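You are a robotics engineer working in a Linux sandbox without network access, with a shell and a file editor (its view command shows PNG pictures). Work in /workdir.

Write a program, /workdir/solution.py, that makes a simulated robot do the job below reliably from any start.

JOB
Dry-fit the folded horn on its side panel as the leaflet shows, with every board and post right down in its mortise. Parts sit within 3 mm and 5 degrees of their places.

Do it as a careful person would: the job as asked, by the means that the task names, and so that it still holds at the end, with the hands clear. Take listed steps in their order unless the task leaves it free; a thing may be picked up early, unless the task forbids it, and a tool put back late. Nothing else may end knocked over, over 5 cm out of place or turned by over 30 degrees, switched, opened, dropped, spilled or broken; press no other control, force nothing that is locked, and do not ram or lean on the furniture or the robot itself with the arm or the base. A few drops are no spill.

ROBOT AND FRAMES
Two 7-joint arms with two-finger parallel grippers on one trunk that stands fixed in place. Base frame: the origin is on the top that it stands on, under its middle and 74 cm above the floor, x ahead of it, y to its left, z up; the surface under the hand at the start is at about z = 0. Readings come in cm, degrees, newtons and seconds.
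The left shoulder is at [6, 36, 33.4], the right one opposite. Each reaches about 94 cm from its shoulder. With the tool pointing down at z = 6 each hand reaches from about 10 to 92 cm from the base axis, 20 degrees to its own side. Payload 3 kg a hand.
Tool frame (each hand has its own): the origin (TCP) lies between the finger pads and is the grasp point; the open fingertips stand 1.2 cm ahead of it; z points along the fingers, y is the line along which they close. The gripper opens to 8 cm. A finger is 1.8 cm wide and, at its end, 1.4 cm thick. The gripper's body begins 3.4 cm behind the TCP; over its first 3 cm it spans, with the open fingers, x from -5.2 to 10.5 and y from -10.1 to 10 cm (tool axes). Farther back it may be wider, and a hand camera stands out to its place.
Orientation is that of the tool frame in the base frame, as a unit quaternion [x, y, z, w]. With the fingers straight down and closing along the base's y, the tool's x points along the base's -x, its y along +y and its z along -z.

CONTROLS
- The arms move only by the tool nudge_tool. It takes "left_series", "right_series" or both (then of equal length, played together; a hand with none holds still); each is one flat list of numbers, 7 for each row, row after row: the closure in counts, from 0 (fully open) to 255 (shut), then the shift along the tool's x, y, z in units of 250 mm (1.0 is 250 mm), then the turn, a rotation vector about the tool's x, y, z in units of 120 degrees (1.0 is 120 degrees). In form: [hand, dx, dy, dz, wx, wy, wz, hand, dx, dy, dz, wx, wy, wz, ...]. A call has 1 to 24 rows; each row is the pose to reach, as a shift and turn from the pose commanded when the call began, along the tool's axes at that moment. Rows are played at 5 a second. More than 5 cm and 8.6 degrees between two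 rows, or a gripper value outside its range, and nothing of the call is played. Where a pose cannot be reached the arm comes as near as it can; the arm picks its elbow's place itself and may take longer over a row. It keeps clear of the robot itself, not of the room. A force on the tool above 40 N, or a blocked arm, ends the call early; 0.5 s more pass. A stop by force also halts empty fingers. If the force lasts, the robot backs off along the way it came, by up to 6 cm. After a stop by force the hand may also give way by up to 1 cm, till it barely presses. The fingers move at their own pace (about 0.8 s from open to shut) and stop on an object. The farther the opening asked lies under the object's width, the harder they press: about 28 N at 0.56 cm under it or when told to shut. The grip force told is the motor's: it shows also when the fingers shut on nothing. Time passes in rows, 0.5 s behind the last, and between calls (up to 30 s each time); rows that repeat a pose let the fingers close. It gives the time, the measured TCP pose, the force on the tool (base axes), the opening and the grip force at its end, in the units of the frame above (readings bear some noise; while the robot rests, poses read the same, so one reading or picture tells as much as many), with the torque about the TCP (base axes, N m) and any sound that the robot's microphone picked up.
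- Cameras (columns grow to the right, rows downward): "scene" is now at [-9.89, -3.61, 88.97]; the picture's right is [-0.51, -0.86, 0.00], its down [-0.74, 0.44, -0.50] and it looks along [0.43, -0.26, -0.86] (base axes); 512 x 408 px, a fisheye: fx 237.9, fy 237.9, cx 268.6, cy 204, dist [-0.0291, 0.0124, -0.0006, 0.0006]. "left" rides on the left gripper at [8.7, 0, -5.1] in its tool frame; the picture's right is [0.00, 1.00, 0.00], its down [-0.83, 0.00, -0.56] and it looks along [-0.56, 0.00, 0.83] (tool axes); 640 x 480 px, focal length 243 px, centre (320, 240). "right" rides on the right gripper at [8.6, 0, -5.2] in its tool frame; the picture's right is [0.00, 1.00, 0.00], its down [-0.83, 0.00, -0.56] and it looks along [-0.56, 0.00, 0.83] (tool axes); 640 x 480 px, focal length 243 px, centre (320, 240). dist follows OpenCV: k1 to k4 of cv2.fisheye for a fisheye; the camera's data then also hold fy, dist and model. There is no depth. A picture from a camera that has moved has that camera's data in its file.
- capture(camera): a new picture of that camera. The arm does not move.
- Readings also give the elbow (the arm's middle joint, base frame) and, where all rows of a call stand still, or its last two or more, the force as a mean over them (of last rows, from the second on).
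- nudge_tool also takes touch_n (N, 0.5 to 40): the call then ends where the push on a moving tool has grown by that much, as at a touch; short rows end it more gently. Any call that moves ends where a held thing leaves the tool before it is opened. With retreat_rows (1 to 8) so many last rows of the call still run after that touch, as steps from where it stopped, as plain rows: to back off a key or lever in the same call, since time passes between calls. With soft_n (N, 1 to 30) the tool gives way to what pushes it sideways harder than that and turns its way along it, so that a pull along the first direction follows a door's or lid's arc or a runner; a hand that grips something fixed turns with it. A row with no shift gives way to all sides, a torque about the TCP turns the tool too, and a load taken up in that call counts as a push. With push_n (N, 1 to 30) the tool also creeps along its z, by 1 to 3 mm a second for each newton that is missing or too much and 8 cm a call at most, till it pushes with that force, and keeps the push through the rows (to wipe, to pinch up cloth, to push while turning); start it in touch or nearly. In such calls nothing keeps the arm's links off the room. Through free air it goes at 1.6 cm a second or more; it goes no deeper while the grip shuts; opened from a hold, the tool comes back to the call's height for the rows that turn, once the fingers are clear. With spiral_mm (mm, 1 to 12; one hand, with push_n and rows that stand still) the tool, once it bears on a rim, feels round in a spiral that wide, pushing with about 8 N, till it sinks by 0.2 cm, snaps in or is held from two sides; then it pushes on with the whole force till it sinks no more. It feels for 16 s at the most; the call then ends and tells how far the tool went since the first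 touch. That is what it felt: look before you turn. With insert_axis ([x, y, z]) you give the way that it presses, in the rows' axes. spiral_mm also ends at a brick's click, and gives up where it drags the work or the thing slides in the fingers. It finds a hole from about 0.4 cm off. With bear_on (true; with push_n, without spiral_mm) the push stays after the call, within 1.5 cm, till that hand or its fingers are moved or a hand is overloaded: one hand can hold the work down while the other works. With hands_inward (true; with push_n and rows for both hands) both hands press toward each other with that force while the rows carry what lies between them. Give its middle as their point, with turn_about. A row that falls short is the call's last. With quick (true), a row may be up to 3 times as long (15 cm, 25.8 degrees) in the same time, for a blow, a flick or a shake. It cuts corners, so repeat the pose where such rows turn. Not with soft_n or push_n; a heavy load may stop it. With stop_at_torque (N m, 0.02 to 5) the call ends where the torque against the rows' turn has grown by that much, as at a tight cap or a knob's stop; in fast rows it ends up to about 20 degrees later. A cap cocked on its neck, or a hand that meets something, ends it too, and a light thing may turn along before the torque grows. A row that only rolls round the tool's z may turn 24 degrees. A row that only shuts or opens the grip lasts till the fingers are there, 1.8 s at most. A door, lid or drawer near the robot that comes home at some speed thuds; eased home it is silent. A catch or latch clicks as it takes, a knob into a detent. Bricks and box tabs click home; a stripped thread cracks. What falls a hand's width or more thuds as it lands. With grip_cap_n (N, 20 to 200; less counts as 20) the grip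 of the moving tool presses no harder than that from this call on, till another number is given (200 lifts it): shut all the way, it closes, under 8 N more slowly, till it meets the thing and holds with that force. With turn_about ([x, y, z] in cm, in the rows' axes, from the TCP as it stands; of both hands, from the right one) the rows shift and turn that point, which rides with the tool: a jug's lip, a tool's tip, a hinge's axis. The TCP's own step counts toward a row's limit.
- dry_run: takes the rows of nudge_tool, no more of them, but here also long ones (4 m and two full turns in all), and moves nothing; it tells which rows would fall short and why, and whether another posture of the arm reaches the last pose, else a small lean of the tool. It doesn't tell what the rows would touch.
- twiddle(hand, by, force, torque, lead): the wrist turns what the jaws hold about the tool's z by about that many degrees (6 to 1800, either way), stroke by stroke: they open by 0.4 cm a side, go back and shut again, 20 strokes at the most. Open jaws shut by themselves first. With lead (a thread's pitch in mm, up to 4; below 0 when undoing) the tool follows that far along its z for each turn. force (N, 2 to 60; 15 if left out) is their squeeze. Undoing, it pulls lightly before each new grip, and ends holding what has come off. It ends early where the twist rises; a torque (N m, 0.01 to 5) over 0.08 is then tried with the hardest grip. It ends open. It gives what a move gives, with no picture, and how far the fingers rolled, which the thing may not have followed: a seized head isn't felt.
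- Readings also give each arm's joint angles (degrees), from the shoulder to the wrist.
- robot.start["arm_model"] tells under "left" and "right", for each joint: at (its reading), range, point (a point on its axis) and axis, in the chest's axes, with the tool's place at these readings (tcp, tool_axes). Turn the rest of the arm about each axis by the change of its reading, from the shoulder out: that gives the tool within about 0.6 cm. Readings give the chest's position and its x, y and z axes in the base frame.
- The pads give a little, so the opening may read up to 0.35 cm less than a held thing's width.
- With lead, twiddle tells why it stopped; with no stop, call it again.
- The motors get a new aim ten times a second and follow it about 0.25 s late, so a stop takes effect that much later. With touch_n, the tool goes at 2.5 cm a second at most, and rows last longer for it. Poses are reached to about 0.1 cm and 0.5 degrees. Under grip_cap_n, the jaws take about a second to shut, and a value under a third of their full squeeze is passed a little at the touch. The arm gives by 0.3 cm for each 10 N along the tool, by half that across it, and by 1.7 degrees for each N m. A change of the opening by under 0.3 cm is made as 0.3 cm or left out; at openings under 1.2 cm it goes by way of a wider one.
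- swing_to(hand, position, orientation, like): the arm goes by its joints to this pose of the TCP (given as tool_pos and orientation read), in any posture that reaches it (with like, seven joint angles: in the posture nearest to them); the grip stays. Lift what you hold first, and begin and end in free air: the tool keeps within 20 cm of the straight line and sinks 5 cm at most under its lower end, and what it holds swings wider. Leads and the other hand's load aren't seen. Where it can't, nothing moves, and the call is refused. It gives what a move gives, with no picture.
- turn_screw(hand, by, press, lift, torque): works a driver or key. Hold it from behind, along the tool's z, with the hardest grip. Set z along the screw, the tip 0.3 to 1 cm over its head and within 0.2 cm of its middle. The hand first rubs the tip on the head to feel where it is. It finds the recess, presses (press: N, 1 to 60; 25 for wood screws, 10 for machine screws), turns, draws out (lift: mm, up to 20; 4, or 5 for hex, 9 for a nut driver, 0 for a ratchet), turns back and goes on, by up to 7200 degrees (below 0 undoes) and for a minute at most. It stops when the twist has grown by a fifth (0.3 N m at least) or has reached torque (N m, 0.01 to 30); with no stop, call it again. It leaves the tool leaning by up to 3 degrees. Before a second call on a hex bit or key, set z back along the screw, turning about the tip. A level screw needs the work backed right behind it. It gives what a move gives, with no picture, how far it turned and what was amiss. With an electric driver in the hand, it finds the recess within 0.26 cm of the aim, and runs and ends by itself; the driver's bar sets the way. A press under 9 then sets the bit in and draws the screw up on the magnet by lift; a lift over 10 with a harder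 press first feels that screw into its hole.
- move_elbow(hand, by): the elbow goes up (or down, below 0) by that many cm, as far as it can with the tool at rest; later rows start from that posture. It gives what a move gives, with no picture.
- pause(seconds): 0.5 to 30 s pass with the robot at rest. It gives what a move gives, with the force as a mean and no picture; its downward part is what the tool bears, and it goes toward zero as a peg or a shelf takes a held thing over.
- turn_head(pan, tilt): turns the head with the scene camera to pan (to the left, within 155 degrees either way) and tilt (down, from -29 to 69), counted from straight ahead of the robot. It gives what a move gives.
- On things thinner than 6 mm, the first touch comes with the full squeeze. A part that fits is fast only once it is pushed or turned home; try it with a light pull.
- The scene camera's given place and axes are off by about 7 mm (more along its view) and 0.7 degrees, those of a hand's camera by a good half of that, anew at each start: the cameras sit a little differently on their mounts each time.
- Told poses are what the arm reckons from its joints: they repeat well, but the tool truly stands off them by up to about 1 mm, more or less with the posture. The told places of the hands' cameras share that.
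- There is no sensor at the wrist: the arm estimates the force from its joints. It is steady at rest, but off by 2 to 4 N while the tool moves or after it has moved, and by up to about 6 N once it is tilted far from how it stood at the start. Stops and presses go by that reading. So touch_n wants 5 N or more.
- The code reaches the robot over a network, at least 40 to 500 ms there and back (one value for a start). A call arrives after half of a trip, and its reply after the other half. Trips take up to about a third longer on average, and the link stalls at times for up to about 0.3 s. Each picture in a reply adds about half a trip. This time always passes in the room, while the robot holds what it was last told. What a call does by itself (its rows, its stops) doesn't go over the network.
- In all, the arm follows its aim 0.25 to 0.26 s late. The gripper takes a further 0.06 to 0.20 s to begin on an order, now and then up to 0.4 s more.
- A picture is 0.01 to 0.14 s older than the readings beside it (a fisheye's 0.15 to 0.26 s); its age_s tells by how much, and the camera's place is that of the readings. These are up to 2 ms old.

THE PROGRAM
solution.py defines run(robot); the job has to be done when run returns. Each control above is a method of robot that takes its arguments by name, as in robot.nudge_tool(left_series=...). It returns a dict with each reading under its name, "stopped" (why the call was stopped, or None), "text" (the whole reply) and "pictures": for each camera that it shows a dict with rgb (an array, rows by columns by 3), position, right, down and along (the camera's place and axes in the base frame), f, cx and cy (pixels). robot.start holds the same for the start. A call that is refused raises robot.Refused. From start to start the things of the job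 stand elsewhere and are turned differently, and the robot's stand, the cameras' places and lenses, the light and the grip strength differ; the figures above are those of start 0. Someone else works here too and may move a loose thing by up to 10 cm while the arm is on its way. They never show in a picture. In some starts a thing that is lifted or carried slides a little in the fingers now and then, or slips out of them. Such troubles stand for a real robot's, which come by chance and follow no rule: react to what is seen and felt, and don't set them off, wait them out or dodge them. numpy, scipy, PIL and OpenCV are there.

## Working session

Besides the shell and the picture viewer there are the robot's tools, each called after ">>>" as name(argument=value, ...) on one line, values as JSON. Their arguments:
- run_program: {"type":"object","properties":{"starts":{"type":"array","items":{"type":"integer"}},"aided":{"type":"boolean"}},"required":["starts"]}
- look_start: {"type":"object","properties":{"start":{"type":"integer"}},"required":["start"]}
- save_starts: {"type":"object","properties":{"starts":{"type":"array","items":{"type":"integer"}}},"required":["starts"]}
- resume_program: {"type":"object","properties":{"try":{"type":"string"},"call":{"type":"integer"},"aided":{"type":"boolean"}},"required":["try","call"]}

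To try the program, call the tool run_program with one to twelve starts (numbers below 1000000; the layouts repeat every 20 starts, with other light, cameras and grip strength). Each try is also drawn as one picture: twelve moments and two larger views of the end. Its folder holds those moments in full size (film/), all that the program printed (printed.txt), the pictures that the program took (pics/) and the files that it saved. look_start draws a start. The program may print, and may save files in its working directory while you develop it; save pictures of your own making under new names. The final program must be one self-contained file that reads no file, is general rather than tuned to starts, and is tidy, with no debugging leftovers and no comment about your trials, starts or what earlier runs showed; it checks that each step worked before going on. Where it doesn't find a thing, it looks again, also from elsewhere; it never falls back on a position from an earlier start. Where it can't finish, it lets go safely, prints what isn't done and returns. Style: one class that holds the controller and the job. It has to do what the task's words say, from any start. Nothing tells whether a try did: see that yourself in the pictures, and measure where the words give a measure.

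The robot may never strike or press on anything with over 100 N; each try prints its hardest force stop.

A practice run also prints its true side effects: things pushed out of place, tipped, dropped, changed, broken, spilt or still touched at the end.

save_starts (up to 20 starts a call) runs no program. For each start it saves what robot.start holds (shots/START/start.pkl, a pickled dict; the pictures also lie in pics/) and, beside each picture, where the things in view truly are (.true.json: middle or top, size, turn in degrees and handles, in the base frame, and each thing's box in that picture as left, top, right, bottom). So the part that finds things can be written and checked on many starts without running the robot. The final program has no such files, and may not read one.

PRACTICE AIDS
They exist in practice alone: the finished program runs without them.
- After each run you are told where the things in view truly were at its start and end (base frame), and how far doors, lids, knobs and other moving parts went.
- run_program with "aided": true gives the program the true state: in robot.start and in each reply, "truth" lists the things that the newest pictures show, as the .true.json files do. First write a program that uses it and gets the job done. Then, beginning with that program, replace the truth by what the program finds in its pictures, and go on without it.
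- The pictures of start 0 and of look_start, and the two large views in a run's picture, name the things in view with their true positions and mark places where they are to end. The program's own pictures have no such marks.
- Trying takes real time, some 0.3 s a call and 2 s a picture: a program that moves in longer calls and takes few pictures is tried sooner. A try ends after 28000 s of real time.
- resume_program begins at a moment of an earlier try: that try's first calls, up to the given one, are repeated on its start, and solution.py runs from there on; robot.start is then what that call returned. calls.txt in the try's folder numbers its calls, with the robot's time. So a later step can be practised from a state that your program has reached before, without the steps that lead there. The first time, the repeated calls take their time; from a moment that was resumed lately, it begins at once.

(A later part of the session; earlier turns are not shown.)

```bash
cd /workdir/dev; sed -n 1,420p sol.py
```

```text
"""Dry-fit the folded horn: set eight boards and two posts into the mortises of the side panel.

Lengths are in cm and angles in degrees; poses are 4 x 4 matrices. The panel's frame lies in the
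middle of its top, x toward the spine's mortise. A part's frame lies in the middle of its foot,
x along the board and z up.
"""
import contextlib
import dataclasses
import functools
import itertools
from collections import Counter
from types import SimpleNamespace

import cv2
import numpy as np
from numpy.linalg import inv, norm
from scipy.optimize import least_squares
from scipy.spatial import KDTree
from scipy.spatial.transform import Rotation

PANEL_SIZE = (22.0, 30.0, 1.5)
HEIGHT, THICKNESS, TENON, SHOULDER = 8.7, 0.9, 0.6, 2.0
POST_RADIUS, PIN_RADIUS = 0.9, 0.475
# Shading makes a lying post look slimmer by this much on each side.
SHADED_FLANK = 0.09
BAFFLE_HOLE = (5.4, 2.4)
RACK_FLOOR = -0.9
BACK_WALL, SIDE_WALL = 36.0, -50.0
# The racks, the panel and the two halves of the tray beside the kit: middle, half size and height over the panel's top.
PLATFORMS = (((0, 28), (14, 7.5), -0.3), ((0, -28), (14, 7.5), -0.3), ((0, 0), (11, 15), 0.0),
             ((0, 48.5), (14, 4.5), 0.5), ((0, 68.5), (14, 15.5), 2.3))
LENGTHS = {"spine": 26.6, "long divider": 16.4, "medium divider": 14.0, "short divider": 11.5,
           "deflector": 7.6, "post": 0.0, "baffle": 18.0, "end board": 20.6}
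# The leaflet's steps in their order: the part and its mortise on the panel (x, y, turn).
STEPS = (
    ("spine", (9.85, 0.0, 90.0)),
    ("long divider", (-1.11, 5.95, 0.0)),
    ("medium divider", (2.26, 2.10, 5.0)),
    ("short divider", (-3.52, -3.57, 5.0)),
    ("deflector", (6.10, -10.10, 45.0)),
    ("post", (3.5, 9.9, 0.0)),
    ("post", (-5.5, -9.0, 0.0)),
    ("baffle", (-9.85, 4.32, 90.0)),
    ("end board", (0.0, 13.85, 0.0)),
    ("end board", (0.0, -13.85, 0.0)),
)

HANDS = ("right", "left")
MIDDLE = np.array([[1, 0, 0, 0], [0, 1, 0, 0], [0, 0, 1, HEIGHT / 2], [0, 0, 0, 1.0]])
SQUARE = np.array([(-1, -1, 0), (1, -1, 0), (1, 1, 0), (-1, 1, 0)])
ROLLS = np.tile(np.eye(4), (49, 1, 1))
ROLLS[:, :3, :3] = Rotation.from_euler("x", np.linspace(-120, 120, 49)[:, None], degrees=True).as_matrix()
DOWN = np.diag([-1.0, 1.0, -1.0, 1.0])
GRIPPER = np.array([(0, -10, -3.4), (0, 10, -3.4), (10.5, 0, -3.4), (-5.2, 0, -3.4)])
WRIST = np.array([(0, 0, -12), (0, 0, -25)])
UNDERSIDE = np.array([(x, y, -3.4) for x in np.arange(-5.2, 10.5, 0.4) for y in np.arange(-10.2, 10.3, 0.6)
                      if abs(x) < 2.5 or abs(y) < 2.0])
BODY = np.vstack([UNDERSIDE - (0, 0, back) for back in (0, 1.5, 3, 4.5, 6)])
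FINGERS = np.array([(x, share * back, z) for x in (-1.1, 0, 1.1) for share in (-1, -0.65, -0.3, 0.3, 0.65, 1)
                    for z, back in ((1.2, 1.4), (-0.45, 1.7), (-1.3, 2.05), (-2.1, 2.4), (-2.6, 2.4))])
PARK_AZIMUTH = {"right": 0.0, "left": 40.0}
PARK_RADIUS, PARK_HEIGHT = 40.0, {"right": 62.0, "left": 40.0}
GRIP_DEPTHS = (2.7, 2.3, 1.9, 1.5)
FINGER_GAPS = (0.6, 0.4, 0.22)
CARRY_HEIGHT = 19.5
SLIDE_ROOM = 4.5
FULL_OPENING = 8.0
HAND_OVER_HEIGHT = 38.0
# Where the tool looks down from (ahead, aside, height, tilt): stations for a first look, and others for a second.
STATIONS = (((6, 0, 25, 25), (3, 7, 22, 25), (3, -7, 22, 25), (-3, 0, 24, 15)),
            ((9, 5, 19, 25), (9, -5, 19, 25), (0, -5, 20, 10), (0, 5, 20, 10)))
# Offsets (along, across) at which a tenon is tried in its mortise, one after the other.
TRIALS = ((0, 0), (0.2, 0), (-0.2, 0), (0.1, 0.18), (-0.1, -0.18), (0.1, -0.18), (-0.1, 0.18), (0.4, 0), (-0.4, 0),
          (0, 0.36), (0, -0.36), (0.3, 0.18), (-0.3, -0.18), (0.3, -0.18), (-0.3, 0.18), (0.6, 0), (-0.6, 0))
MOST_MOVES = 70


class Unfinished(Exception):
    """The job cannot be brought to its end."""


class Astray(Exception):
    """A part is not where it was taken to be."""


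@dataclasses.dataclass(eq=False)
class Part:
    """A board or post: it stands in the mortise of step `seat`, stands in a rack, or has strayed.

    For the baffle, `opening` tells toward which end of its x axis the opening lies, once that is known.
    """
    name: str
    pose: np.ndarray
    seat: int = None
    stray: bool = True
    opening: int = 0
    doubtful: bool = False


def frame(x=0.0, y=0.0, z=0.0, yaw=0.0, pitch=0.0, roll=0.0):
    pose = np.eye(4)
    pose[:3, :3] = Rotation.from_euler("ZYX", [yaw, pitch, roll], degrees=True).as_matrix()
    pose[:3, 3] = x, y, z
    return pose


def numbers(pose):
    """The inverse of frame()."""
    return np.r_[pose[:3, 3], Rotation.from_matrix(pose[:3, :3]).as_euler("ZYX", degrees=True)]


def twist(pose):
    return np.r_[pose[:3, 3], Rotation.from_matrix(pose[:3, :3]).as_rotvec(degrees=True)]


def apply(pose, points):
    return np.asarray(points, float) @ pose[:3, :3].T + pose[:3, 3]


def raised(pose, by, way=(0, 0, 1)):
    return frame(*np.multiply(way, by)) @ pose


def at_height(pose, z):
    return raised(pose, z - pose[2, 3])


def aloft(pose):
    return at_height(pose, max(CARRY_HEIGHT, pose[2, 3]))


def turned(pose, *change):
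    """A part's pose after a shift and turn of its middle."""
    return pose @ MIDDLE @ frame(*change) @ inv(MIDDLE)


def lean(pose):
    return np.degrees(np.arccos(min(1, abs(pose[2, 2]))))


class HornFitter:
    def __init__(self, robot):
        self.robot = robot
        self.reading = robot.start
        self.aim = {hand: self.tool(hand) for hand in HANDS}
        self.opening = dict.fromkeys(HANDS, FULL_OPENING)
        self.parked = dict.fromkeys(HANDS, False)
        self.mount = {hand: inv(self.tool(hand)) @ self.told_pose(robot.start["pictures"][hand]) for hand in HANDS}
        self.panel = {}
        self.parts, self.slots, self.tried = [], [], []
        self.last_feet, self.patience = {}, 1
        self.load = None
        self.arms = {}
        for hand in HANDS:
            model = robot.start["arm_model"][hand]
            chest = np.array(robot.start["chest position"])
            home = np.eye(4)
            home[:3, :3], home[:3, 3] = np.transpose(model["tool_axes"]), chest + model["tcp"]
            axes = np.array(model["axis"])
            self.arms[hand] = SimpleNamespace(
                at=np.array(model["at"]), limits=np.array(model["range"]), home=home,
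                points=chest + model["point"], axes=axes / norm(axes, axis=1)[:, None],
                shoulder=(chest + model["point"][0])[:2], sense=np.sign(axes[0, 2]))

    # ---------------------------------------------------------------- reach

    @staticmethod
    def other(hand):
        return HANDS[hand == HANDS[0]]

    def forward(self, hand, joints):
        """The tool's pose, and each joint's point and axis."""
        arm = self.arms[hand]
        turns = Rotation.from_rotvec(arm.axes * np.radians(joints - arm.at)[:, None]).as_matrix()
        chain, points, axes = np.eye(4), [], []
        for turn, point, axis in zip(turns, arm.points, arm.axes):
            points.append(apply(chain, point))
            axes.append(chain[:3, :3] @ axis)
            link = np.eye(4)
            link[:3, :3], link[:3, 3] = turn, point - turn @ point
            chain = chain @ link
        return chain @ arm.home, np.array(points), np.array(axes)

    def polar(self, hand, position):
        dx, dy = position[:2] - self.arms[hand].shoulder
        return np.hypot(dx, dy), np.degrees(np.arctan2(dy, dx))

    def wrist_roll(self, hand, pose):
        """About where the last joint stands at this pose."""
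        arm = self.arms[hand]
        roll = arm.sense * (self.polar(hand, pose[:3, 3])[1] - numbers(pose @ DOWN)[3])
        low = arm.limits[6].mean() - 180
        return (roll - low) % 360 + low

    @staticmethod
    def intrusion(points):
        """How far these points (panel frame) reach into the room kept free before the leaflet and the two walls."""
        x, y, z = np.transpose(points)
        leaflet = np.min([x - 15.2 - 0.58 * z, 25 - np.abs(y + 3), 27 - z], 0)
        return np.max([leaflet, x - BACK_WALL + 4, SIDE_WALL + 5 - y])

    def elbow_room(self, hand, joints):
        """How much nearer to the side wall the elbow may go from these joint angles."""
        if hand not in self.panel or joints is None:
            return np.inf
        return apply(inv(self.panel[hand]), self.forward(hand, joints)[1][2])[1] - SIDE_WALL - 15.5

    def solve(self, hand, joints, pose, free=slice(None)):
        """The joint angles that give this pose after the least motion of the free joints, or None."""
        joints = np.array(joints, float)
        for _ in range(25):
            tool, points, axes = self.forward(hand, joints)
            turn = Rotation.from_matrix(pose[:3, :3] @ tool[:3, :3].T).as_rotvec()
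            error = np.r_[pose[:3, 3] - tool[:3, 3], 30 * turn]
            if norm(error) < 0.03:
                return joints
            jacobian = np.c_[np.cross(axes, tool[:3, 3] - points), 30 * axes].T[:, free]
            step = np.degrees(jacobian.T @ np.linalg.solve(jacobian @ jacobian.T + 0.5 * np.eye(6), error))
            joints[free] += step * min(1, 20 / np.abs(step).max())
        return None

    def posture(self, hand, pose):
        """The joint angles that give this pose with the elbow tucked in, straight over the arm, or None."""
        azimuth = self.arms[hand].sense * self.polar(hand, pose[:3, 3])[1]
        return self.solve(hand, (azimuth, 0, 0, 140, 0, 40, self.wrist_roll(hand, pose)), pose, [0, 1, 3, 4, 5, 6])

    def reachable(self, hand, pose):
        """Whether the arm gets there with its elbow tucked in, clear of its limits and of what stands around the kit."""
        arm, other = self.arms[hand], self.arms[self.other(hand)]
        if any(norm(apply(pose, points)[:, :2] - shoulder, axis=1).min() < room for points, shoulder, room in (
                (GRIPPER, arm.shoulder, 13), (GRIPPER, other.shoulder, 13), (WRIST, other.shoulder, 21.5))):
            return False
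        if any(self.intrusion(apply(inv(self.panel[hand]) @ pose, points)) > -room for points, room in ((GRIPPER, 0), (WRIST, 4))):
            return False
        joints, roll, (low, high) = self.posture(hand, pose), self.wrist_roll(hand, pose), arm.limits[6]
        return bool(joints is not None and 42 < joints[3] < arm.limits[3, 1] - 2.5 and joints[5] > -3 and abs(joints[4]) < 100
                    and low + 8 < min(roll, joints[6]) and max(roll, joints[6]) < high - 8 and self.elbow_room(hand, joints) > 0)

    def route(self, hand, start, goal, load=None):
        """Poses from start to goal that keep off the shoulder, the leaflet and the wall, and turn the way the wrist can.

        load holds the corners of a carried part, in the tool's frame.
        """
        arm = self.arms[hand]
        a, b = numbers(start @ DOWN), numbers(goal @ DOWN)
        a[3], b[3] = self.wrist_roll(hand, start), self.wrist_roll(hand, goal)
        nearest = min(self.polar(hand, a)[0], self.polar(hand, b)[0]), max(self.polar(hand, a)[0], self.polar(hand, b)[0])
        outline = GRIPPER if load is None else np.vstack([GRIPPER, load])
        count = 1 + int(max(norm(b[:3] - a[:3]) / 2, np.abs(b[3:] - a[3:]).max() / 4))
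        poses = []
        for share in np.arange(1, count) / count:
            now = a + (b - a) * share
            radius, azimuth = self.polar(hand, now)
            wanted = min(nearest[0] + 12 * min(share, 1 - share), nearest[1], 36.0)
            now[:2] = arm.shoulder + (now[:2] - arm.shoulder) * max(1, wanted / radius)
            now[3] = azimuth - arm.sense * now[3]
            pose = frame(*now) @ DOWN
            if hand in self.panel:
                panel = self.panel[hand]
                for _ in range(12 * bool(arm.shoulder[1] - panel[1, 3] < SIDE_WALL + 33)):
                    if self.elbow_room(hand, self.posture(hand, pose)) > 1:
                        break
                    pose[:3, 3] += frame(yaw=azimuth)[:3, 0]
                corners = apply(inv(panel) @ pose, outline)
                excess = (corners[:, 0] - 13.5 - 0.5 * corners[:, 2]).max()
                pose[:3, 3] -= panel[:3, 0] * np.clip(excess, 0, 40 * min(share, 1 - share))
            poses.append(pose)
        return poses + [goal]

    # ---------------------------------------------------------------- motion

    def tool(self, hand):
        pose = np.eye(4)
        pose[:3, :3] = Rotation.from_quat(self.reading[hand + "_orientation"]).as_matrix()
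        pose[:3, 3] = self.reading[hand + "_tool_pos"]
        return pose

    def width(self, hand):
        return self.reading[hand + "_width"]

    def holds(self, hand, width):
        return -0.35 < self.width(hand) - width < 0.25

    @staticmethod
    def rows(start, poses, step, turn=7.5):
        """Evenly spaced poses along the way from start through the given ones, `step` cm or `turn` degrees apart at most."""
        knots = [start] + list(poses)
        legs = [twist(inv(a) @ b) for a, b in zip(knots, knots[1:])]
        ends = np.cumsum([0] + [max(norm(leg[:3]) / step, norm(leg[3:]) / turn, 1e-6) for leg in legs])
        rows = []
        for mark in np.linspace(0, ends[-1], int(np.ceil(ends[-1])) + 1)[1:]:
            index = min(np.searchsorted(ends, mark), len(legs)) - 1
            part = legs[index] * (mark - ends[index]) / (ends[index + 1] - ends[index])
            shift = frame(*part[:3])
            shift[:3, :3] = Rotation.from_rotvec(part[3:], degrees=True).as_matrix()
            rows.append(knots[index] @ shift)
        return rows

    def move(self, hand, poses, step=4.0, rest=1, **options):
        """Take the tool through the poses at `step` cm a row; tell whether it got there unhindered."""
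        return self.play(hand, self.rows(self.aim[hand], poses, step) + [poses[-1]] * rest, **options)

    def hover(self, hand, poses, **options):
        """Move through free air, and count further moves from where the tool truly comes to rest."""
        arrived = self.move(hand, poses, **options)
        self.aim[hand] = self.tool(hand)
        return arrived

    def play(self, hand, rows, **options):
        closure = round(255 * (1 - self.opening[hand] / FULL_OPENING))
        for first in range(0, len(rows), 23):
            batch = rows[first:first + 23]
            series = []
            for row in batch:
                change = twist(inv(self.aim[hand]) @ row)
                series += [closure, *(change[:3] / 25).tolist(), *(change[3:] / 120).tolist()]
            self.reading = self.robot.nudge_tool(**{hand + "_series": series}, **options)
            self.aim[hand] = batch[-1]
            if self.reading["stopped"] or "out of reach" in self.reading["text"]:
                self.aim[hand] = self.tool(hand)
                return False
        return True

    def grip(self, hand, opening):
        self.opening[hand] = opening
        self.play(hand, [self.aim[hand]] * 3)

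    def tuck(self, hand):
        """Bring the elbow back over the arm while the tool stays where it is, in free air."""
        pose = self.aim[hand]
        joints = self.posture(hand, pose)
        if joints is not None and pose[2, 3] > CARRY_HEIGHT - 2:
            with contextlib.suppress(self.robot.Refused):
                self.reading = self.robot.swing_to(hand=hand, position=pose[:3, 3].tolist(), like=joints.tolist(),
                                                   orientation=Rotation.from_matrix(pose[:3, :3]).as_quat().tolist())
                self.aim[hand] = self.tool(hand)

    def rows_before_tuck(self, hand, rows):
        """How many of the rows can be played before the elbow drifts too far aside, or toward the wall."""
        joints = self.reading[hand + "_joint angles"]
        for count, (previous, row) in enumerate(zip([self.aim[hand]] + rows, rows)):
            drift, joints = abs(joints[2]), self.solve(hand, joints, row)
            if joints is None:
                break
            if previous[2, 3] > CARRY_HEIGHT - 2 and drift > 6 and (abs(joints[2]) > 40 or self.elbow_room(hand, joints) < 0):
                return count
        return len(rows)

    def cruise(self, hand, rows):
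        """Play rows through free air, with a halt wherever the elbow has to be tucked in."""
        least = 0
        while rows:
            count = max(least, self.rows_before_tuck(hand, rows))
            if not self.play(hand, rows[:count]):
                return False
            rows, least = rows[count:], 2
            if rows:
                self.tuck(hand)
        self.aim[hand] = self.tool(hand)
        return True

    def travel(self, hand, goal, height=0.0, load=None, step=4.0):
        """Go up to `height`, across and down to the goal."""
        start = self.aim[hand]
        over_start, over_goal = (at_height(pose, max(height, pose[2, 3])) for pose in (start, goal))
        poses = [over_start] + self.route(hand, over_start, over_goal, load) + [goal]
        arrived = self.cruise(hand, self.rows(start, poses, step) + [goal])
        if abs(self.reading[hand + "_joint angles"][2]) > 20:
            self.tuck(hand)
        return arrived

    def park_pose(self, hand, z):
        azimuth = PARK_AZIMUTH[hand]
        return frame(*self.arms[hand].shoulder, z, azimuth) @ frame(PARK_RADIUS) @ DOWN

    def park(self, hand):
        if not self.parked[hand]:
            low = self.park_pose(hand, 34.0)
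            start = at_height(self.aim[hand], max(self.aim[hand][2, 3], 22.0 if hand in self.panel else 34.0))
            poses = [start] + self.route(hand, start, low) + [self.park_pose(hand, PARK_HEIGHT[hand])]
            self.cruise(hand, self.rows(self.aim[hand], poses, 4.0))
            if abs(self.reading[hand + "_joint angles"][2]) > 10:
                self.tuck(hand)
            self.parked[hand] = True

    def engage(self, hand):
        """Give this hand the bench to itself."""
        self.park(self.other(hand))
        if self.parked[hand]:
            self.move(hand, [self.park_pose(hand, 34.0)], rest=0)
            self.parked[hand] = False

    # ---------------------------------------------------------------- pictures

    def look(self, hand):
        return self.view_of(hand, self.robot.capture(camera=hand)["pictures"][hand])

    @staticmethod
    def told_pose(picture):
        pose = np.eye(4)
        axes = np.transpose([picture[key] for key in ("right", "down", "along")])
        pose[:3, :3], pose[:3, 3] = Rotation.from_matrix(axes).as_matrix(), picture["position"]
        return pose

    def view_of(self, hand, picture):
        tool = self.tool(hand)
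        image = cv2.GaussianBlur(np.asarray(picture["rgb"], np.float32), (0, 0), 0.6)
        camera = tool @ self.mount[hand]
        return SimpleNamespace(image=image, f=picture["f"], centre=np.array([picture["cx"], picture["cy"]]), tool=tool,
                               camera=camera, eye=inv(self.panel.get(hand, np.eye(4))) @ camera, gap=self.width(hand) / 2)

    @staticmethod
    def project(view, camera, points):
        local = (points - camera[:3, 3]) @ camera[:3, :3]
        return view.centre + view.f * local[..., :2] / np.maximum(local[..., 2:], 1e-3)

    @staticmethod
    def blocked(eye, points, boxes):
        """Which points lie behind one of the boxes (low corner, high corner), seen from the eye."""
        rays = points - eye
```

```bash
cd /workdir/dev; sed -n 420,850p sol.py
```

```text
        rays = points - eye
        rays = np.where(np.abs(rays) < 1e-9, 1e-9, rays)
        hidden = np.zeros(points.shape[:-1], bool)
        for low, high in boxes:
            a, b = (np.array(low) - eye) / rays, (np.array(high) - eye) / rays
            enter, leave = np.minimum(a, b).max(-1), np.maximum(a, b).min(-1)
            hidden |= (enter < leave) & (enter < 1) & (leave > 0)
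        return hidden

    def in_sight(self, view, camera, points, border=4):
        """Which points fall inside the picture and are not behind the gripper."""
        pixels = self.project(view, camera, points)
        size = np.array(view.image.shape[1::-1])
        inside = ((pixels > border) & (pixels < size - 1 - border)).all(-1)
        mount, gap = inv(view.tool) @ view.camera, view.gap
        boxes = [((-2.4, -10.5, -12), (2.4, 10.5, -3.7))]
        for near, far, low, high in ((gap + 0.06, gap + 1.7, -1.2, 1.35), (gap + 0.5, gap + 3.3, -4.5, -0.3)):
            boxes += [((-1.15, near, low), (1.15, far, high)), ((-1.15, -far, low), (1.15, -near, high))]
        return inside & ~self.blocked(mount[:3, 3], apply(mount @ inv(camera), points), boxes)

    def flatten(self, view, plane, half, pitch):
        """The picture as it falls on a plane, `half` cm to each side at `pitch` cm a pixel, and where it is valid."""
        xs, ys = (np.arange(-reach, reach + pitch / 2, pitch) for reach in half)
        points = np.stack([*np.meshgrid(xs, ys), np.zeros((len(ys), len(xs)))], -1)
        camera = inv(plane) @ view.camera
        pixels = self.project(view, camera, points).astype(np.float32)
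        image = cv2.remap(view.image, pixels, None, cv2.INTER_LINEAR, borderMode=cv2.BORDER_REPLICATE)
        return image, self.in_sight(view, camera, points)

    def trace(self, view, camera, edges, reach):
        """Find the model's edges in the picture, up to `reach` pixels from where they are expected.

        A row of edges is a point, the edge's direction and, where known, the way from light to dark.
        """
        edges = edges[self.in_sight(view, camera, edges[:, :3])]
        points = edges[:, :3]
        if not len(points):
            return points, points[:, :2], points[:, :2], np.zeros(0, bool)
        pixels = self.project(view, camera, points)
        along = self.project(view, camera, points + 0.01 * edges[:, 3:6]) - pixels
        along /= np.maximum(norm(along, axis=1), 1e-9)[:, None]
        across = along[:, ::-1] * (1, -1)
        darkward = np.sign(((self.project(view, camera, points + 0.01 * edges[:, 6:]) - pixels) * across).sum(1))
        offsets = np.arange(-reach - 1, reach + 1.01, 0.5)
        samples = pixels[:, None] + across[:, None] * offsets[:, None]
        profile = sum(cv2.remap(view.image, (samples + side * along[:, None]).astype(np.float32), None,
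                                cv2.INTER_CUBIC, borderMode=cv2.BORDER_REPLICATE) for side in (-1, 0, 1)) / 3
        slope = profile[:, 2:] - profile[:, :-2]
        score = np.where(darkward[:, None] == 0, norm(slope, axis=2) / np.sqrt(3), -darkward[:, None] * slope.mean(2))
        index = np.arange(len(points))
        best = 1 + (score[:, 1:-1] * np.exp(-0.25 * (offsets[2:-2] / reach) ** 2)).argmax(1)
        before, peak, after = (score[index, best + k] for k in (-1, 0, 1))
        shift = offsets[best + 1] + 0.25 * np.clip((before - after) / np.minimum(before - 2 * peak + after, -1e-6), -1, 1)
        found = (peak >= before) & (peak >= after) & (peak > 1.5 + 0.02 * profile.mean((1, 2)))
        return points, pixels + across * shift[:, None], across, found

    def fit(self, views, cameras, model, spread, reaches, start=None, slack=0.8):
        """Adjust parameters till the model's edges lie on the pictures' edges.

        cameras(parameters) gives each view's camera in the model's frame, model(eye) the edges seen from
        there, and spread how far each parameter may plausibly be from zero. Returns the parameters and the
        share of the edges that was found within `slack` pixels of its place.
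        """
        spread = np.array(spread, float)
        scaled = np.zeros(len(spread)) if start is None else start / spread

        def misses(scaled):
            return [((self.project(view, camera, points) - pixels) * across).sum(1)[found]
                    for view, camera, (points, pixels, across, found) in zip(views, cameras(scaled * spread), traces)]

        def residuals(scaled):
            errors = np.concatenate(misses(scaled)) / softness
            return np.r_[np.sign(errors) * np.sqrt(np.log1p(errors ** 2)), scaled]

        for reach in reaches:
            softness = max(0.4, reach / 5)
            traces = [self.trace(view, camera, model(camera[:3, 3]), reach)
                      for view, camera in zip(views, cameras(scaled * spread))]
            scaled = least_squares(residuals, scaled, method="lm", max_nfev=15 * len(spread)).x
        expected = sum(len(trace[0]) for trace in traces)
        return scaled * spread, (np.abs(np.concatenate(misses(scaled))) < slack).sum() / max(expected, 40)

    @staticmethod
    def line(a, b, spacing, darkward=(0, 0, 0), inset=0.15):
        a, b = np.array(a, float), np.array(b, float)
        length = norm(b - a)
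        shares = np.linspace(inset / length, 1 - inset / length, max(3, int(length / spacing)))
        return np.c_[a + shares[:, None] * (b - a), np.tile(np.r_[(b - a) / length, darkward], (len(shares), 1))]

    @staticmethod
    def circle(x, y, z, radius, count, darkward=0):
        angles = np.arange(count) * 2 * np.pi / count
        outward = np.c_[np.cos(angles), np.sin(angles), 0 * angles]
        return np.c_[(x, y, z) + radius * outward, np.cross((0, 0, 1), outward), darkward * outward]

    # ---------------------------------------------------------------- the panel

    @staticmethod
    def mortise_corners(name, place, slack=0.025):
        half = LENGTHS[name] / 2 - SHOULDER + slack, THICKNESS / 2 + slack, 0
        return apply(frame(*place[:2], 0, place[2]), SQUARE * half)

    def panel_edges(self, eye):
        """Where each mortise's lit chamfer meets its wall, the foot of that wall, and the panel's outline."""
        rims = []
        for name, place in STEPS:
            if name == "post":
                rims.append(self.circle(*place[:2], 0, PIN_RADIUS + 0.02, 12, -1))
                continue
            corners = self.mortise_corners(name, place, 0.02)
            for a, b in zip(corners, np.roll(corners, -1, 0)):
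                rims.append(self.line(a, b, 0.4, np.cross((0, 0, 1), (b - a) / norm(b - a)), 0.25))
        rims = np.vstack(rims)
        rims[:, 2] = -0.08
        sight = eye - rims[:, :3]
        facing = (sight * rims[:, 6:]).sum(1) / sight[:, 2]
        feet = rims[(facing > 0.012 * eye[2] + 0.15) & (facing < 1.0)]
        feet[:, 2], feet[:, 6:] = -0.58, -feet[:, 6:]
        corners = SQUARE * PANEL_SIZE / 2
        outline = [self.line(a, b, 0.5, inset=3.5) for a, b in zip(corners, np.roll(corners, -1, 0))
                   if np.cross(b - a, eye - a)[2] > 0]
        return np.vstack([rims[facing > -0.6], feet] + outline)

    def match_panel(self, view, guess, reach, turns, lifts=(0.0,), pitch=0.25):
        """The pose near the guess at which the panel best fits the picture's red patch and dark lines, and how well."""
        half = int(20 / pitch)

        def drawing(outlines, turn):
            canvas = np.zeros((2 * half + 1, 2 * half + 1), np.uint8)
            for corners in outlines:
                pixels = apply(frame(yaw=turn), corners)[:, :2] / pitch + half
                cv2.fillConvexPoly(canvas, np.round(pixels * 16).astype(np.int32), 255, cv2.LINE_AA, 4)
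            return cv2.GaussianBlur(canvas.astype(np.float32), (0, 0), 0.25 / pitch)

        mortises = [self.mortise_corners(name, place) for name, place in STEPS if name != "post"]
        patterns = {turn: (drawing(mortises, turn), drawing([SQUARE * PANEL_SIZE / 2], turn)) for turn in turns}
        best = -1.0, guess
        for lift in lifts:
            plane = guess @ frame(z=lift)
            image, valid = self.flatten(view, plane, (reach + half * pitch,) * 2, pitch)
            image = np.log(image + 8)
            size = 2 * int(1.0 / pitch) + 1
            dark = cv2.morphologyEx(image.mean(2), cv2.MORPH_BLACKHAT, np.ones((size, size), np.uint8))
            dark = np.clip(dark, 0, 0.4) * valid
            dark -= cv2.GaussianBlur(dark, (0, 0), 1.5 / pitch)
            red = image[..., 0] - image[..., 1]
            red = np.clip(red - np.median(red[valid]), -0.03, 0.2) * valid
            grain = np.random.default_rng(0).normal(0, 0.01, dark.shape)
            for turn, pair in patterns.items():
                scores = sum(cv2.matchTemplate(np.float32(cue + grain), pattern, cv2.TM_CCOEFF_NORMED)
                             for cue, pattern in zip((dark, red), pair))
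                _, score, _, (column, row) = cv2.minMaxLoc(scores)
                if score > best[0]:
                    best = score, plane @ frame(column * pitch - reach, row * pitch - reach, 0, turn)
        return best

    def find_panel(self):
        """A rough pose of the panel, from high above the bench."""
        bench = frame(40.0, 0.0, PANEL_SIZE[2])
        for hand, ahead, yaw in (("right", 0, 20), ("left", 0, -60), ("right", 8, 20), ("left", 8, -60), ("right", 4, 0)):
            self.engage(hand)
            side = self.arms[hand].shoulder
            self.travel(hand, frame(side[0] + 37 + ahead, side[1], 44, yaw, 15) @ DOWN)
            view = self.look(hand)
            score, panel = self.match_panel(view, bench, 48, range(0, 360, 4), pitch=0.4)
            if score > 0.8:
                return self.match_panel(view, panel, 2, np.arange(-3, 3.1, 1.0))[1]
        raise Unfinished("the side panel was not found")

    def viewpoint(self, hand, x, y, z, yaw, tilt):
        """The reachable tool pose nearest to this one over the panel, or None."""
        pose = self.panel[hand] @ frame(x, y, z, yaw, tilt) @ DOWN
        radius, azimuth = self.polar(hand, pose[:3, 3])
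        outward = frame(yaw=azimuth)[:3, 0] * (1 if radius < 50 else -1)
        for shift, back in itertools.product(range(12), (0, 3, 6)):
            shifted = frame(*outward * shift - self.panel[hand][:3, 0] * back) @ pose
            if self.reachable(hand, shifted):
                return shifted
        return None

    def calibrate(self, hand, rough):
        """Find how this hand's camera sits on its mount, and where this arm has to go to meet the panel."""
        self.engage(hand)
        self.panel[hand] = rough
        self.opening[hand] = FULL_OPENING
        ahead = self.polar(hand, rough[:3, 3])[1] - numbers(rough)[3]
        views, cameras = [], []
        for turn, tilt, forward, aside, z in ((0, 0, -3, -5, 18), (0, 25, 4, 5, 16), (-75, 5, -3, 0, 18), (-35, 20, 3, -4, 17),
                                              (75, 5, -3, 0, 18), (35, 20, 3, 4, 17), (0, 10, 0, 0, 20), (50, 0, -4, 0, 21)):
            if len(views) >= 5:
                break
            x, y, _ = apply(frame(yaw=ahead + turn), (forward, aside, 0))
            pose = self.viewpoint(hand, x, y, z, ahead + turn, tilt)
            if pose is not None and self.travel(hand, pose):
                view = self.look(hand)
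                camera = self.camera_over_panel(view, rough)
                if camera is not None:
                    views.append(view)
                    cameras.append(camera)
        if len(views) < 3 or not self.solve_mount(hand, views, cameras):
            raise Unfinished(f"the {hand} camera did not get a good look at the mortises")

    def camera_over_panel(self, view, rough):
        """The camera's pose in the panel's frame, from one close picture."""
        _, panel = self.match_panel(view, rough, 4, (-1.5, 0.0, 1.5), np.arange(-2.5, 2.6, 0.5), 0.2)
        camera = inv(panel) @ view.camera
        change, share = self.fit([view], lambda p: [frame(*p) @ camera], self.panel_edges, (0.5,) * 3 + (1,) * 3, (6, 4, 2))
        return frame(*change) @ camera if share > 0.5 else None

    def solve_mount(self, hand, views, cameras):
        rough = self.panel[hand]

        def predicted(p):
            return [inv(rough @ frame(*p[6:])) @ view.camera @ frame(*p[:6]) for view in views]

        def mismatch(p):
            return np.concatenate([twist(inv(a) @ b) * (1, 1, 1, 0.3, 0.3, 0.3) for a, b in zip(predicted(p), cameras)])

        start = least_squares(mismatch, np.zeros(10), loss="soft_l1", f_scale=0.1).x
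        p, share = self.fit(views, predicted, self.panel_edges, (1.0,) * 10, (3, 2), start)
        self.mount[hand], self.panel[hand] = self.mount[hand] @ frame(*p[:6]), rough @ frame(*p[6:])
        self.note("calibration", hand, p[:6], numbers(self.panel[hand]), share, len(views))
        return share > 0.5

    def note(self, *items):
        pass

    # ---------------------------------------------------------------- the parts

    @staticmethod
    def solids(name, margin):
        """Boxes that fill a part, grown by the margin."""
        if name == "post":
            body, tenon = np.full(2, POST_RADIUS * 0.72), np.full(2, PIN_RADIUS * 0.72)
        else:
            body = np.array([LENGTHS[name], THICKNESS]) / 2
            tenon = body - (SHOULDER, 0)
        return [(np.r_[-half, low] - margin, np.r_[half, HEIGHT - low] + margin) for half, low in ((body, TENON), (tenon, 0))]

    @staticmethod
    def outline(name, y):
        """The corners of a board's face."""
        end, step = LENGTHS[name] / 2, LENGTHS[name] / 2 - SHOULDER
        half = [(step, 0), (step, TENON), (end, TENON), (end, HEIGHT - TENON), (step, HEIGHT - TENON), (step, HEIGHT)]
        return np.array([(x, y, z) for x, z in half] + [(-x, y, z) for x, z in half[::-1]])

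    def part_edges(self, name, eye, others=(), fallen=False):
        """A part's edges that show from the eye; others holds (name, pose in this part's frame) of what may hide them."""
        shoulder = HEIGHT - TENON
        if name == "post":
            bearing = np.arctan2(eye[1], eye[0]) + np.array([-1, 1]) * np.arccos(min(1, POST_RADIUS / norm(eye[:2])))
            flanks = (POST_RADIUS - SHADED_FLANK * fallen) * np.c_[np.cos(bearing), np.sin(bearing)]
            edges = [self.line((*flank, TENON), (*flank, shoulder), 0.2 - 0.1 * fallen) for flank in flanks if norm(eye[:2]) > 2 * POST_RADIUS]
            for z, radius, count, way in ((HEIGHT - 0.03, PIN_RADIUS, 24, 1), (shoulder - 0.02, POST_RADIUS, 48, 1),
                                          (TENON, POST_RADIUS, 48, -1), (0.03, PIN_RADIUS, 24, -1))[:3 + fallen]:
                ring = self.circle(0, 0, z, radius, count)
                edges.append(ring[(ring[:, :2] @ eye[:2] > radius ** 2) | (way * (eye[2] - z) > 0)])
        else:
            end, side, edges = LENGTHS[name] / 2, THICKNESS / 2, []
            step = end - SHOULDER
            for y in (-side, side):
                edges.append(self.line((-step, y, HEIGHT - 0.04), (step, y, HEIGHT - 0.04), 0.25))
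            for way in (-1, 1):
                edges += [self.line((way * step, y, shoulder - 0.04), (way * end, y, shoulder - 0.04), 0.25) for y in (-side, side)]
                edges += [self.line((way * x, -side, z), (way * x, side, z), 0.06) for x, z in ((step, HEIGHT - 0.02), (end, shoulder - 0.02))]
                edges += [self.line((way * end, y, TENON), (way * end, y, shoulder), 0.4) for y in (-side, side)
                          if (way * eye[0] > end) != (eye[1] / y > 1)]
            if fallen and abs(eye[1]) > 2:
                face = self.outline(name, np.sign(eye[1]) * side)
                edges = edges * bool(eye[2] - HEIGHT > 0.5 * abs(eye[1]))
                edges += [self.line(a, b, 0.25) for a, b in zip(face, np.roll(face, -1, 0))]
        edges = np.vstack(edges)
        hidden = self.blocked(eye, edges[:, :3], self.solids(name, -0.06))
        for other, pose in others:
            hidden |= self.blocked(apply(inv(pose), eye), apply(inv(pose), edges[:, :3]), self.solids(other, 0.1))
        return edges[~hidden]

    def neighbours(self, part, pose):
        """The names of the other parts near this pose, with their poses in its frame."""
        return [(other.name, inv(pose) @ other.pose) for other in self.parts
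                if other is not part and norm(other.pose[:2, 3] - pose[:2, 3]) < 25]

    def out_of_sight(self, view, points, but):
        """Which points (panel frame) a view does not show, for its frame, the gripper or the other parts."""
        hidden = ~self.in_sight(view, view.eye, points)
        for part in self.parts:
            if part is not but:
                hidden |= self.blocked(apply(inv(part.pose), view.eye[:3, 3]), apply(inv(part.pose), points), self.solids(part.name, 0.3))
        return hidden

    def locate(self, part, views, spread, reaches=(5, 3, 2)):
        """A part's pose by its edges in these views, and the share of them that was found."""
        others, fallen = self.neighbours(part, part.pose), bool(lean(part.pose) > 6)
        if part.name == "post" and len(spread) == 6:
            spread = *spread[:3], 0.01, spread[5], spread[5]

        def cameras(p):
            return [inv(turned(part.pose, *p)) @ view.eye for view in views]

        change, share = self.fit(views, cameras, lambda eye: self.part_edges(part.name, eye, others, fallen), spread, reaches,
                                 slack=1.6 if fallen and part.name == "post" else 0.8)
        return turned(part.pose, *change), share

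    @staticmethod
    def prepare(view):
        """Add maps to a view: how strongly an edge of each of eight directions runs by each pixel, and which wood it may show."""
        image = np.log(view.image + 20)
        slopes = (cv2.Sobel(image, -1, 1, 0) + 1j * cv2.Sobel(image, -1, 0, 1)) / 8
        slope = np.take_along_axis(slopes, np.abs(slopes).argmax(2)[..., None], 2)[..., 0]
        strength = np.abs(slope) ** 2 / (np.abs(slope) ** 2 + 0.015 ** 2)
        maps = [strength * (np.cos(2 * (np.angle(slope * 1j) - k * np.pi / 8)) > 0.75) for k in range(8)]
        view.edges = np.array([cv2.GaussianBlur(np.float32(one), (0, 0), 1.3) for one in maps])
        tints = -np.diff(image, axis=2)
        red, yellow = np.moveaxis(tints - np.median(tints, (0, 1)), 2, 0)
        view.beech, view.plywood = np.minimum(red, yellow) > 0.08, np.abs(yellow - red - 0.075) < 0.045
        return view

    @staticmethod
    def pixel_index(view, pixels):
        columns, rows = np.moveaxis(np.clip(np.round(pixels), 0, np.array(view.image.shape[1::-1]) - 1).astype(int), -1, 0)
        return rows, columns

    def support(self, view, starts, ends):
        """The mean edge strength along each of these lines (panel frame)."""
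        a, b = (self.project(view, view.eye, points) for points in (starts, ends))
        kinds = np.round(np.arctan2(*np.moveaxis(b - a, -1, 0)[::-1]) * 8 / np.pi).astype(int) % 8
        pixels = a[..., None, :] + (b - a)[..., None, :] * np.linspace(0.05, 0.95, 9)[:, None]
        return view.edges[(kinds[..., None], *self.pixel_index(view, pixels))].mean(-1)

    def coloured(self, views, name, points):
        """The share of the views in which each of these points (panel frame) has the colour of this part."""
        return np.mean([(view.beech if name == "post" else view.plywood)[self.pixel_index(view, self.project(view, view.eye, points))]
                        for view in views], 0)

    def straight_edges(self, views):
        """Straight edges over the bench that the views agree on and no known part explains: a frame along each, its length and its eye."""
        heights = np.array([(z, z + rise) for z in np.arange(-1.0, 11.0, 0.25) for rise in np.arange(-7, 7.1, 0.25) if -1.1 < z + rise < 14])
        for view in views:
            eye, gray = view.eye[:3, 3], np.uint8(np.clip(view.image[..., :2].mean(2), 0, 255))
            for pixels in cv2.createLineSegmentDetector(quant=1.0).detect(gray)[0].reshape(-1, 2, 2):
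                rays = np.c_[(pixels - view.centre) / view.f, (1, 1)] @ view.eye[:3, :3].T
                if norm(pixels[0] - pixels[1]) < 20 or (rays[:, 2] > -0.65 * norm(rays, axis=1)).any():
                    continue
                ends = eye + rays * ((heights - eye[2]) / rays[:, 2])[..., None]
                scores = np.mean([self.support(other, ends[:, 0], ends[:, 1]) for other in views if other is not view], 0)
                scores -= 0.015 * np.abs(heights[:, 0] - heights[:, 1])
                a, b = ends[scores.argmax()]
                known = any(self.touches(a[None], part, 0.4) and self.touches(b[None], part, 0.4) for part in self.parts)
                if scores.max() > 0.25 and not known and self.in_sight(view, view.eye, np.array([a, b])).any():
                    x, y, z = b - a
                    yield frame(*(a + b) / 2, *np.degrees([np.arctan2(y, x), -np.arctan2(z, np.hypot(x, y))])), norm(b - a), eye

    def board_guesses(self, views, name, edge, length):
        """Poses of a board that has this edge on its tenon, and how well the outline of its face fits the pictures at each."""
        spare = (LENGTHS[name] - 2 * SHOULDER - length) / 2
        if not -SHOULDER - 0.5 < spare < 0.3 * LENGTHS[name]:
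            return [], []
        poses = np.vstack([edge @ ROLLS @ frame(shift, way * THICKNESS / 2, -HEIGHT) for shift in (-spare, 0, spare) for way in (-1, 1)])
        corners = self.outline(name, 0)
        poses = poses[(poses[:, 2, :3] @ corners.T).min(1) + poses[:, 2, 3] > -PANEL_SIZE[2] - 0.5]
        inside = (0.6 * corners + 0.4 * MIDDLE[:3, 3]) @ poses[:, :3, :3].swapaxes(1, 2) + poses[:, None, :3, 3]
        poses = poses[self.coloured(views, name, inside).mean(1) > 0.35]
        return poses, self.outline_scores(views, name, poses)

    def tipped_guesses(self, views, part):
        """The poses that best fit the pictures if a board has tipped about its foot, each with its score."""
        poses = np.array([part.pose @ frame(0, -side * THICKNESS / 2, TENON + lift, roll=side * roll) @ frame(0, side * THICKNESS / 2, -TENON)
                          for side, roll, lift in itertools.product((-1, 1), np.arange(4, 92, 2), (0, 0.3))])
        scores = self.outline_scores(views, part.name, poses)
        return [(scores[best] + 0.2, part.name, poses[best]) for best in np.argsort(scores)[-4:] if scores[best] > 0.25]

    def outline_scores(self, views, name, poses):
        corners = self.outline(name, 0)
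        sides = norm(corners - np.roll(corners, -1, 0), axis=1)
        weights, scores = np.sqrt(sides) * (sides > 1), 0
        for view in views:
            near = np.sign((poses[:, :3, 1] * (view.eye[:3, 3] - poses[:, :3, 3])).sum(1))[:, None]
            face = corners @ poses[:, :3, :3].swapaxes(1, 2) + (poses[:, :3, 3] + near * THICKNESS / 2 * poses[:, :3, 1])[:, None]
            scores += self.support(view, face, np.roll(face, -1, 1)) @ weights / weights.sum() / len(views)
        return scores

    def post_guesses(self, views, edge, length, eye):
        """Poses of a post that has this edge for a flank, and how well the colour fits at each."""
        spare = (HEIGHT - 2 * TENON - length) / 2
        aside = np.cross(edge[:3, 0], eye - edge[:3, 3])
        poses = [raised(edge @ frame(shift, pitch=90) @ inv(MIDDLE), way * POST_RADIUS / norm(aside), aside)
                 for shift in (-spare, 0, spare) for way in (-1, 1) if spare > -1]
        return poses, [self.coloured(views, "post", apply(pose, self.bulk("post", 0.8))).mean() for pose in poses]

    def rack_guesses(self, views):
        """Parts that may stand under the bright bars and orange spots which all views show at the height of the racks' tops."""
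        middle, half, pitch = np.mean([view.eye[:2, 3] for view in views], 0), np.array([30.0, 18.0]), 0.12
        plane = frame(*middle, RACK_FLOOR + HEIGHT - 0.4)
        bars, spots = [], []
        for view in views:
            image, valid = self.flatten(view, view.camera @ inv(view.eye) @ plane, half, pitch)
            image = np.log(image + 8)
            bar = cv2.morphologyEx(image[..., :2].mean(2), cv2.MORPH_TOPHAT, cv2.getStructuringElement(cv2.MORPH_ELLIPSE, (15, 15)))
            spot = image[..., 0] - image[..., 2]
            bars.append(np.where(valid, bar, np.inf))
            spots.append(np.where(valid, spot - np.median(spot[valid]), np.inf))
        for cues, threshold in ((bars, 0.1), (spots, 0.22)):
            mask = (np.min(cues, 0) > threshold) & (np.isfinite(cues).sum(0) > 1)
            mask = cv2.morphologyEx(mask.astype(np.uint8), cv2.MORPH_OPEN, np.ones((3, 3), np.uint8))
            for contour in cv2.findContours(mask, cv2.RETR_EXTERNAL, cv2.CHAIN_APPROX_NONE)[0]:
                points = contour[:, 0] * pitch - half + middle
                axes = np.linalg.svd(points - points.mean(0), full_matrices=False)[2]
                low, high = (points @ axes.T).min(0), (points @ axes.T).max(0)
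                length, width = high - low
                pose = frame(*(low + high) / 2 @ axes, RACK_FLOOR, np.degrees(np.arctan2(axes[0, 1], axes[0, 0])))
                if cues is spots and length < 3.5 and width > 1.2:
                    yield "post", pose
                for name, full in LENGTHS.items():
                    if cues is bars and name != "post" and width < 1.6 and -1.0 < full - length < 4.5:
                        yield from ((name, pose @ frame(share * (full - length))) for share in (0, -0.5, 0.5))

    def guesses(self, views):
        """Possible poses of the missing parts in views of one area, each with a score."""
        found = [(1.0, name, pose) for name, pose in self.rack_guesses(views)]
        for edge, length, eye in self.straight_edges(views):
            for name in self.missing():
                poses, scores = self.post_guesses(views, edge, length, eye) if name == "post" else self.board_guesses(views, name, edge, length)
                if len(poses) and max(scores) > 0.38:
                    found.append((max(scores), name, poses[np.argmax(scores)]))
        return found

    def has_room(self, part):
        points = apply(part.pose, self.bulk(part.name, 0.5))
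        sunk = points[:, 2] < np.minimum(self.ground(points), 0) - 0.45
        return self.intrusion(points) < 4 and sunk.mean() < 0.15 and not self.hits(points, -0.1, part)
```

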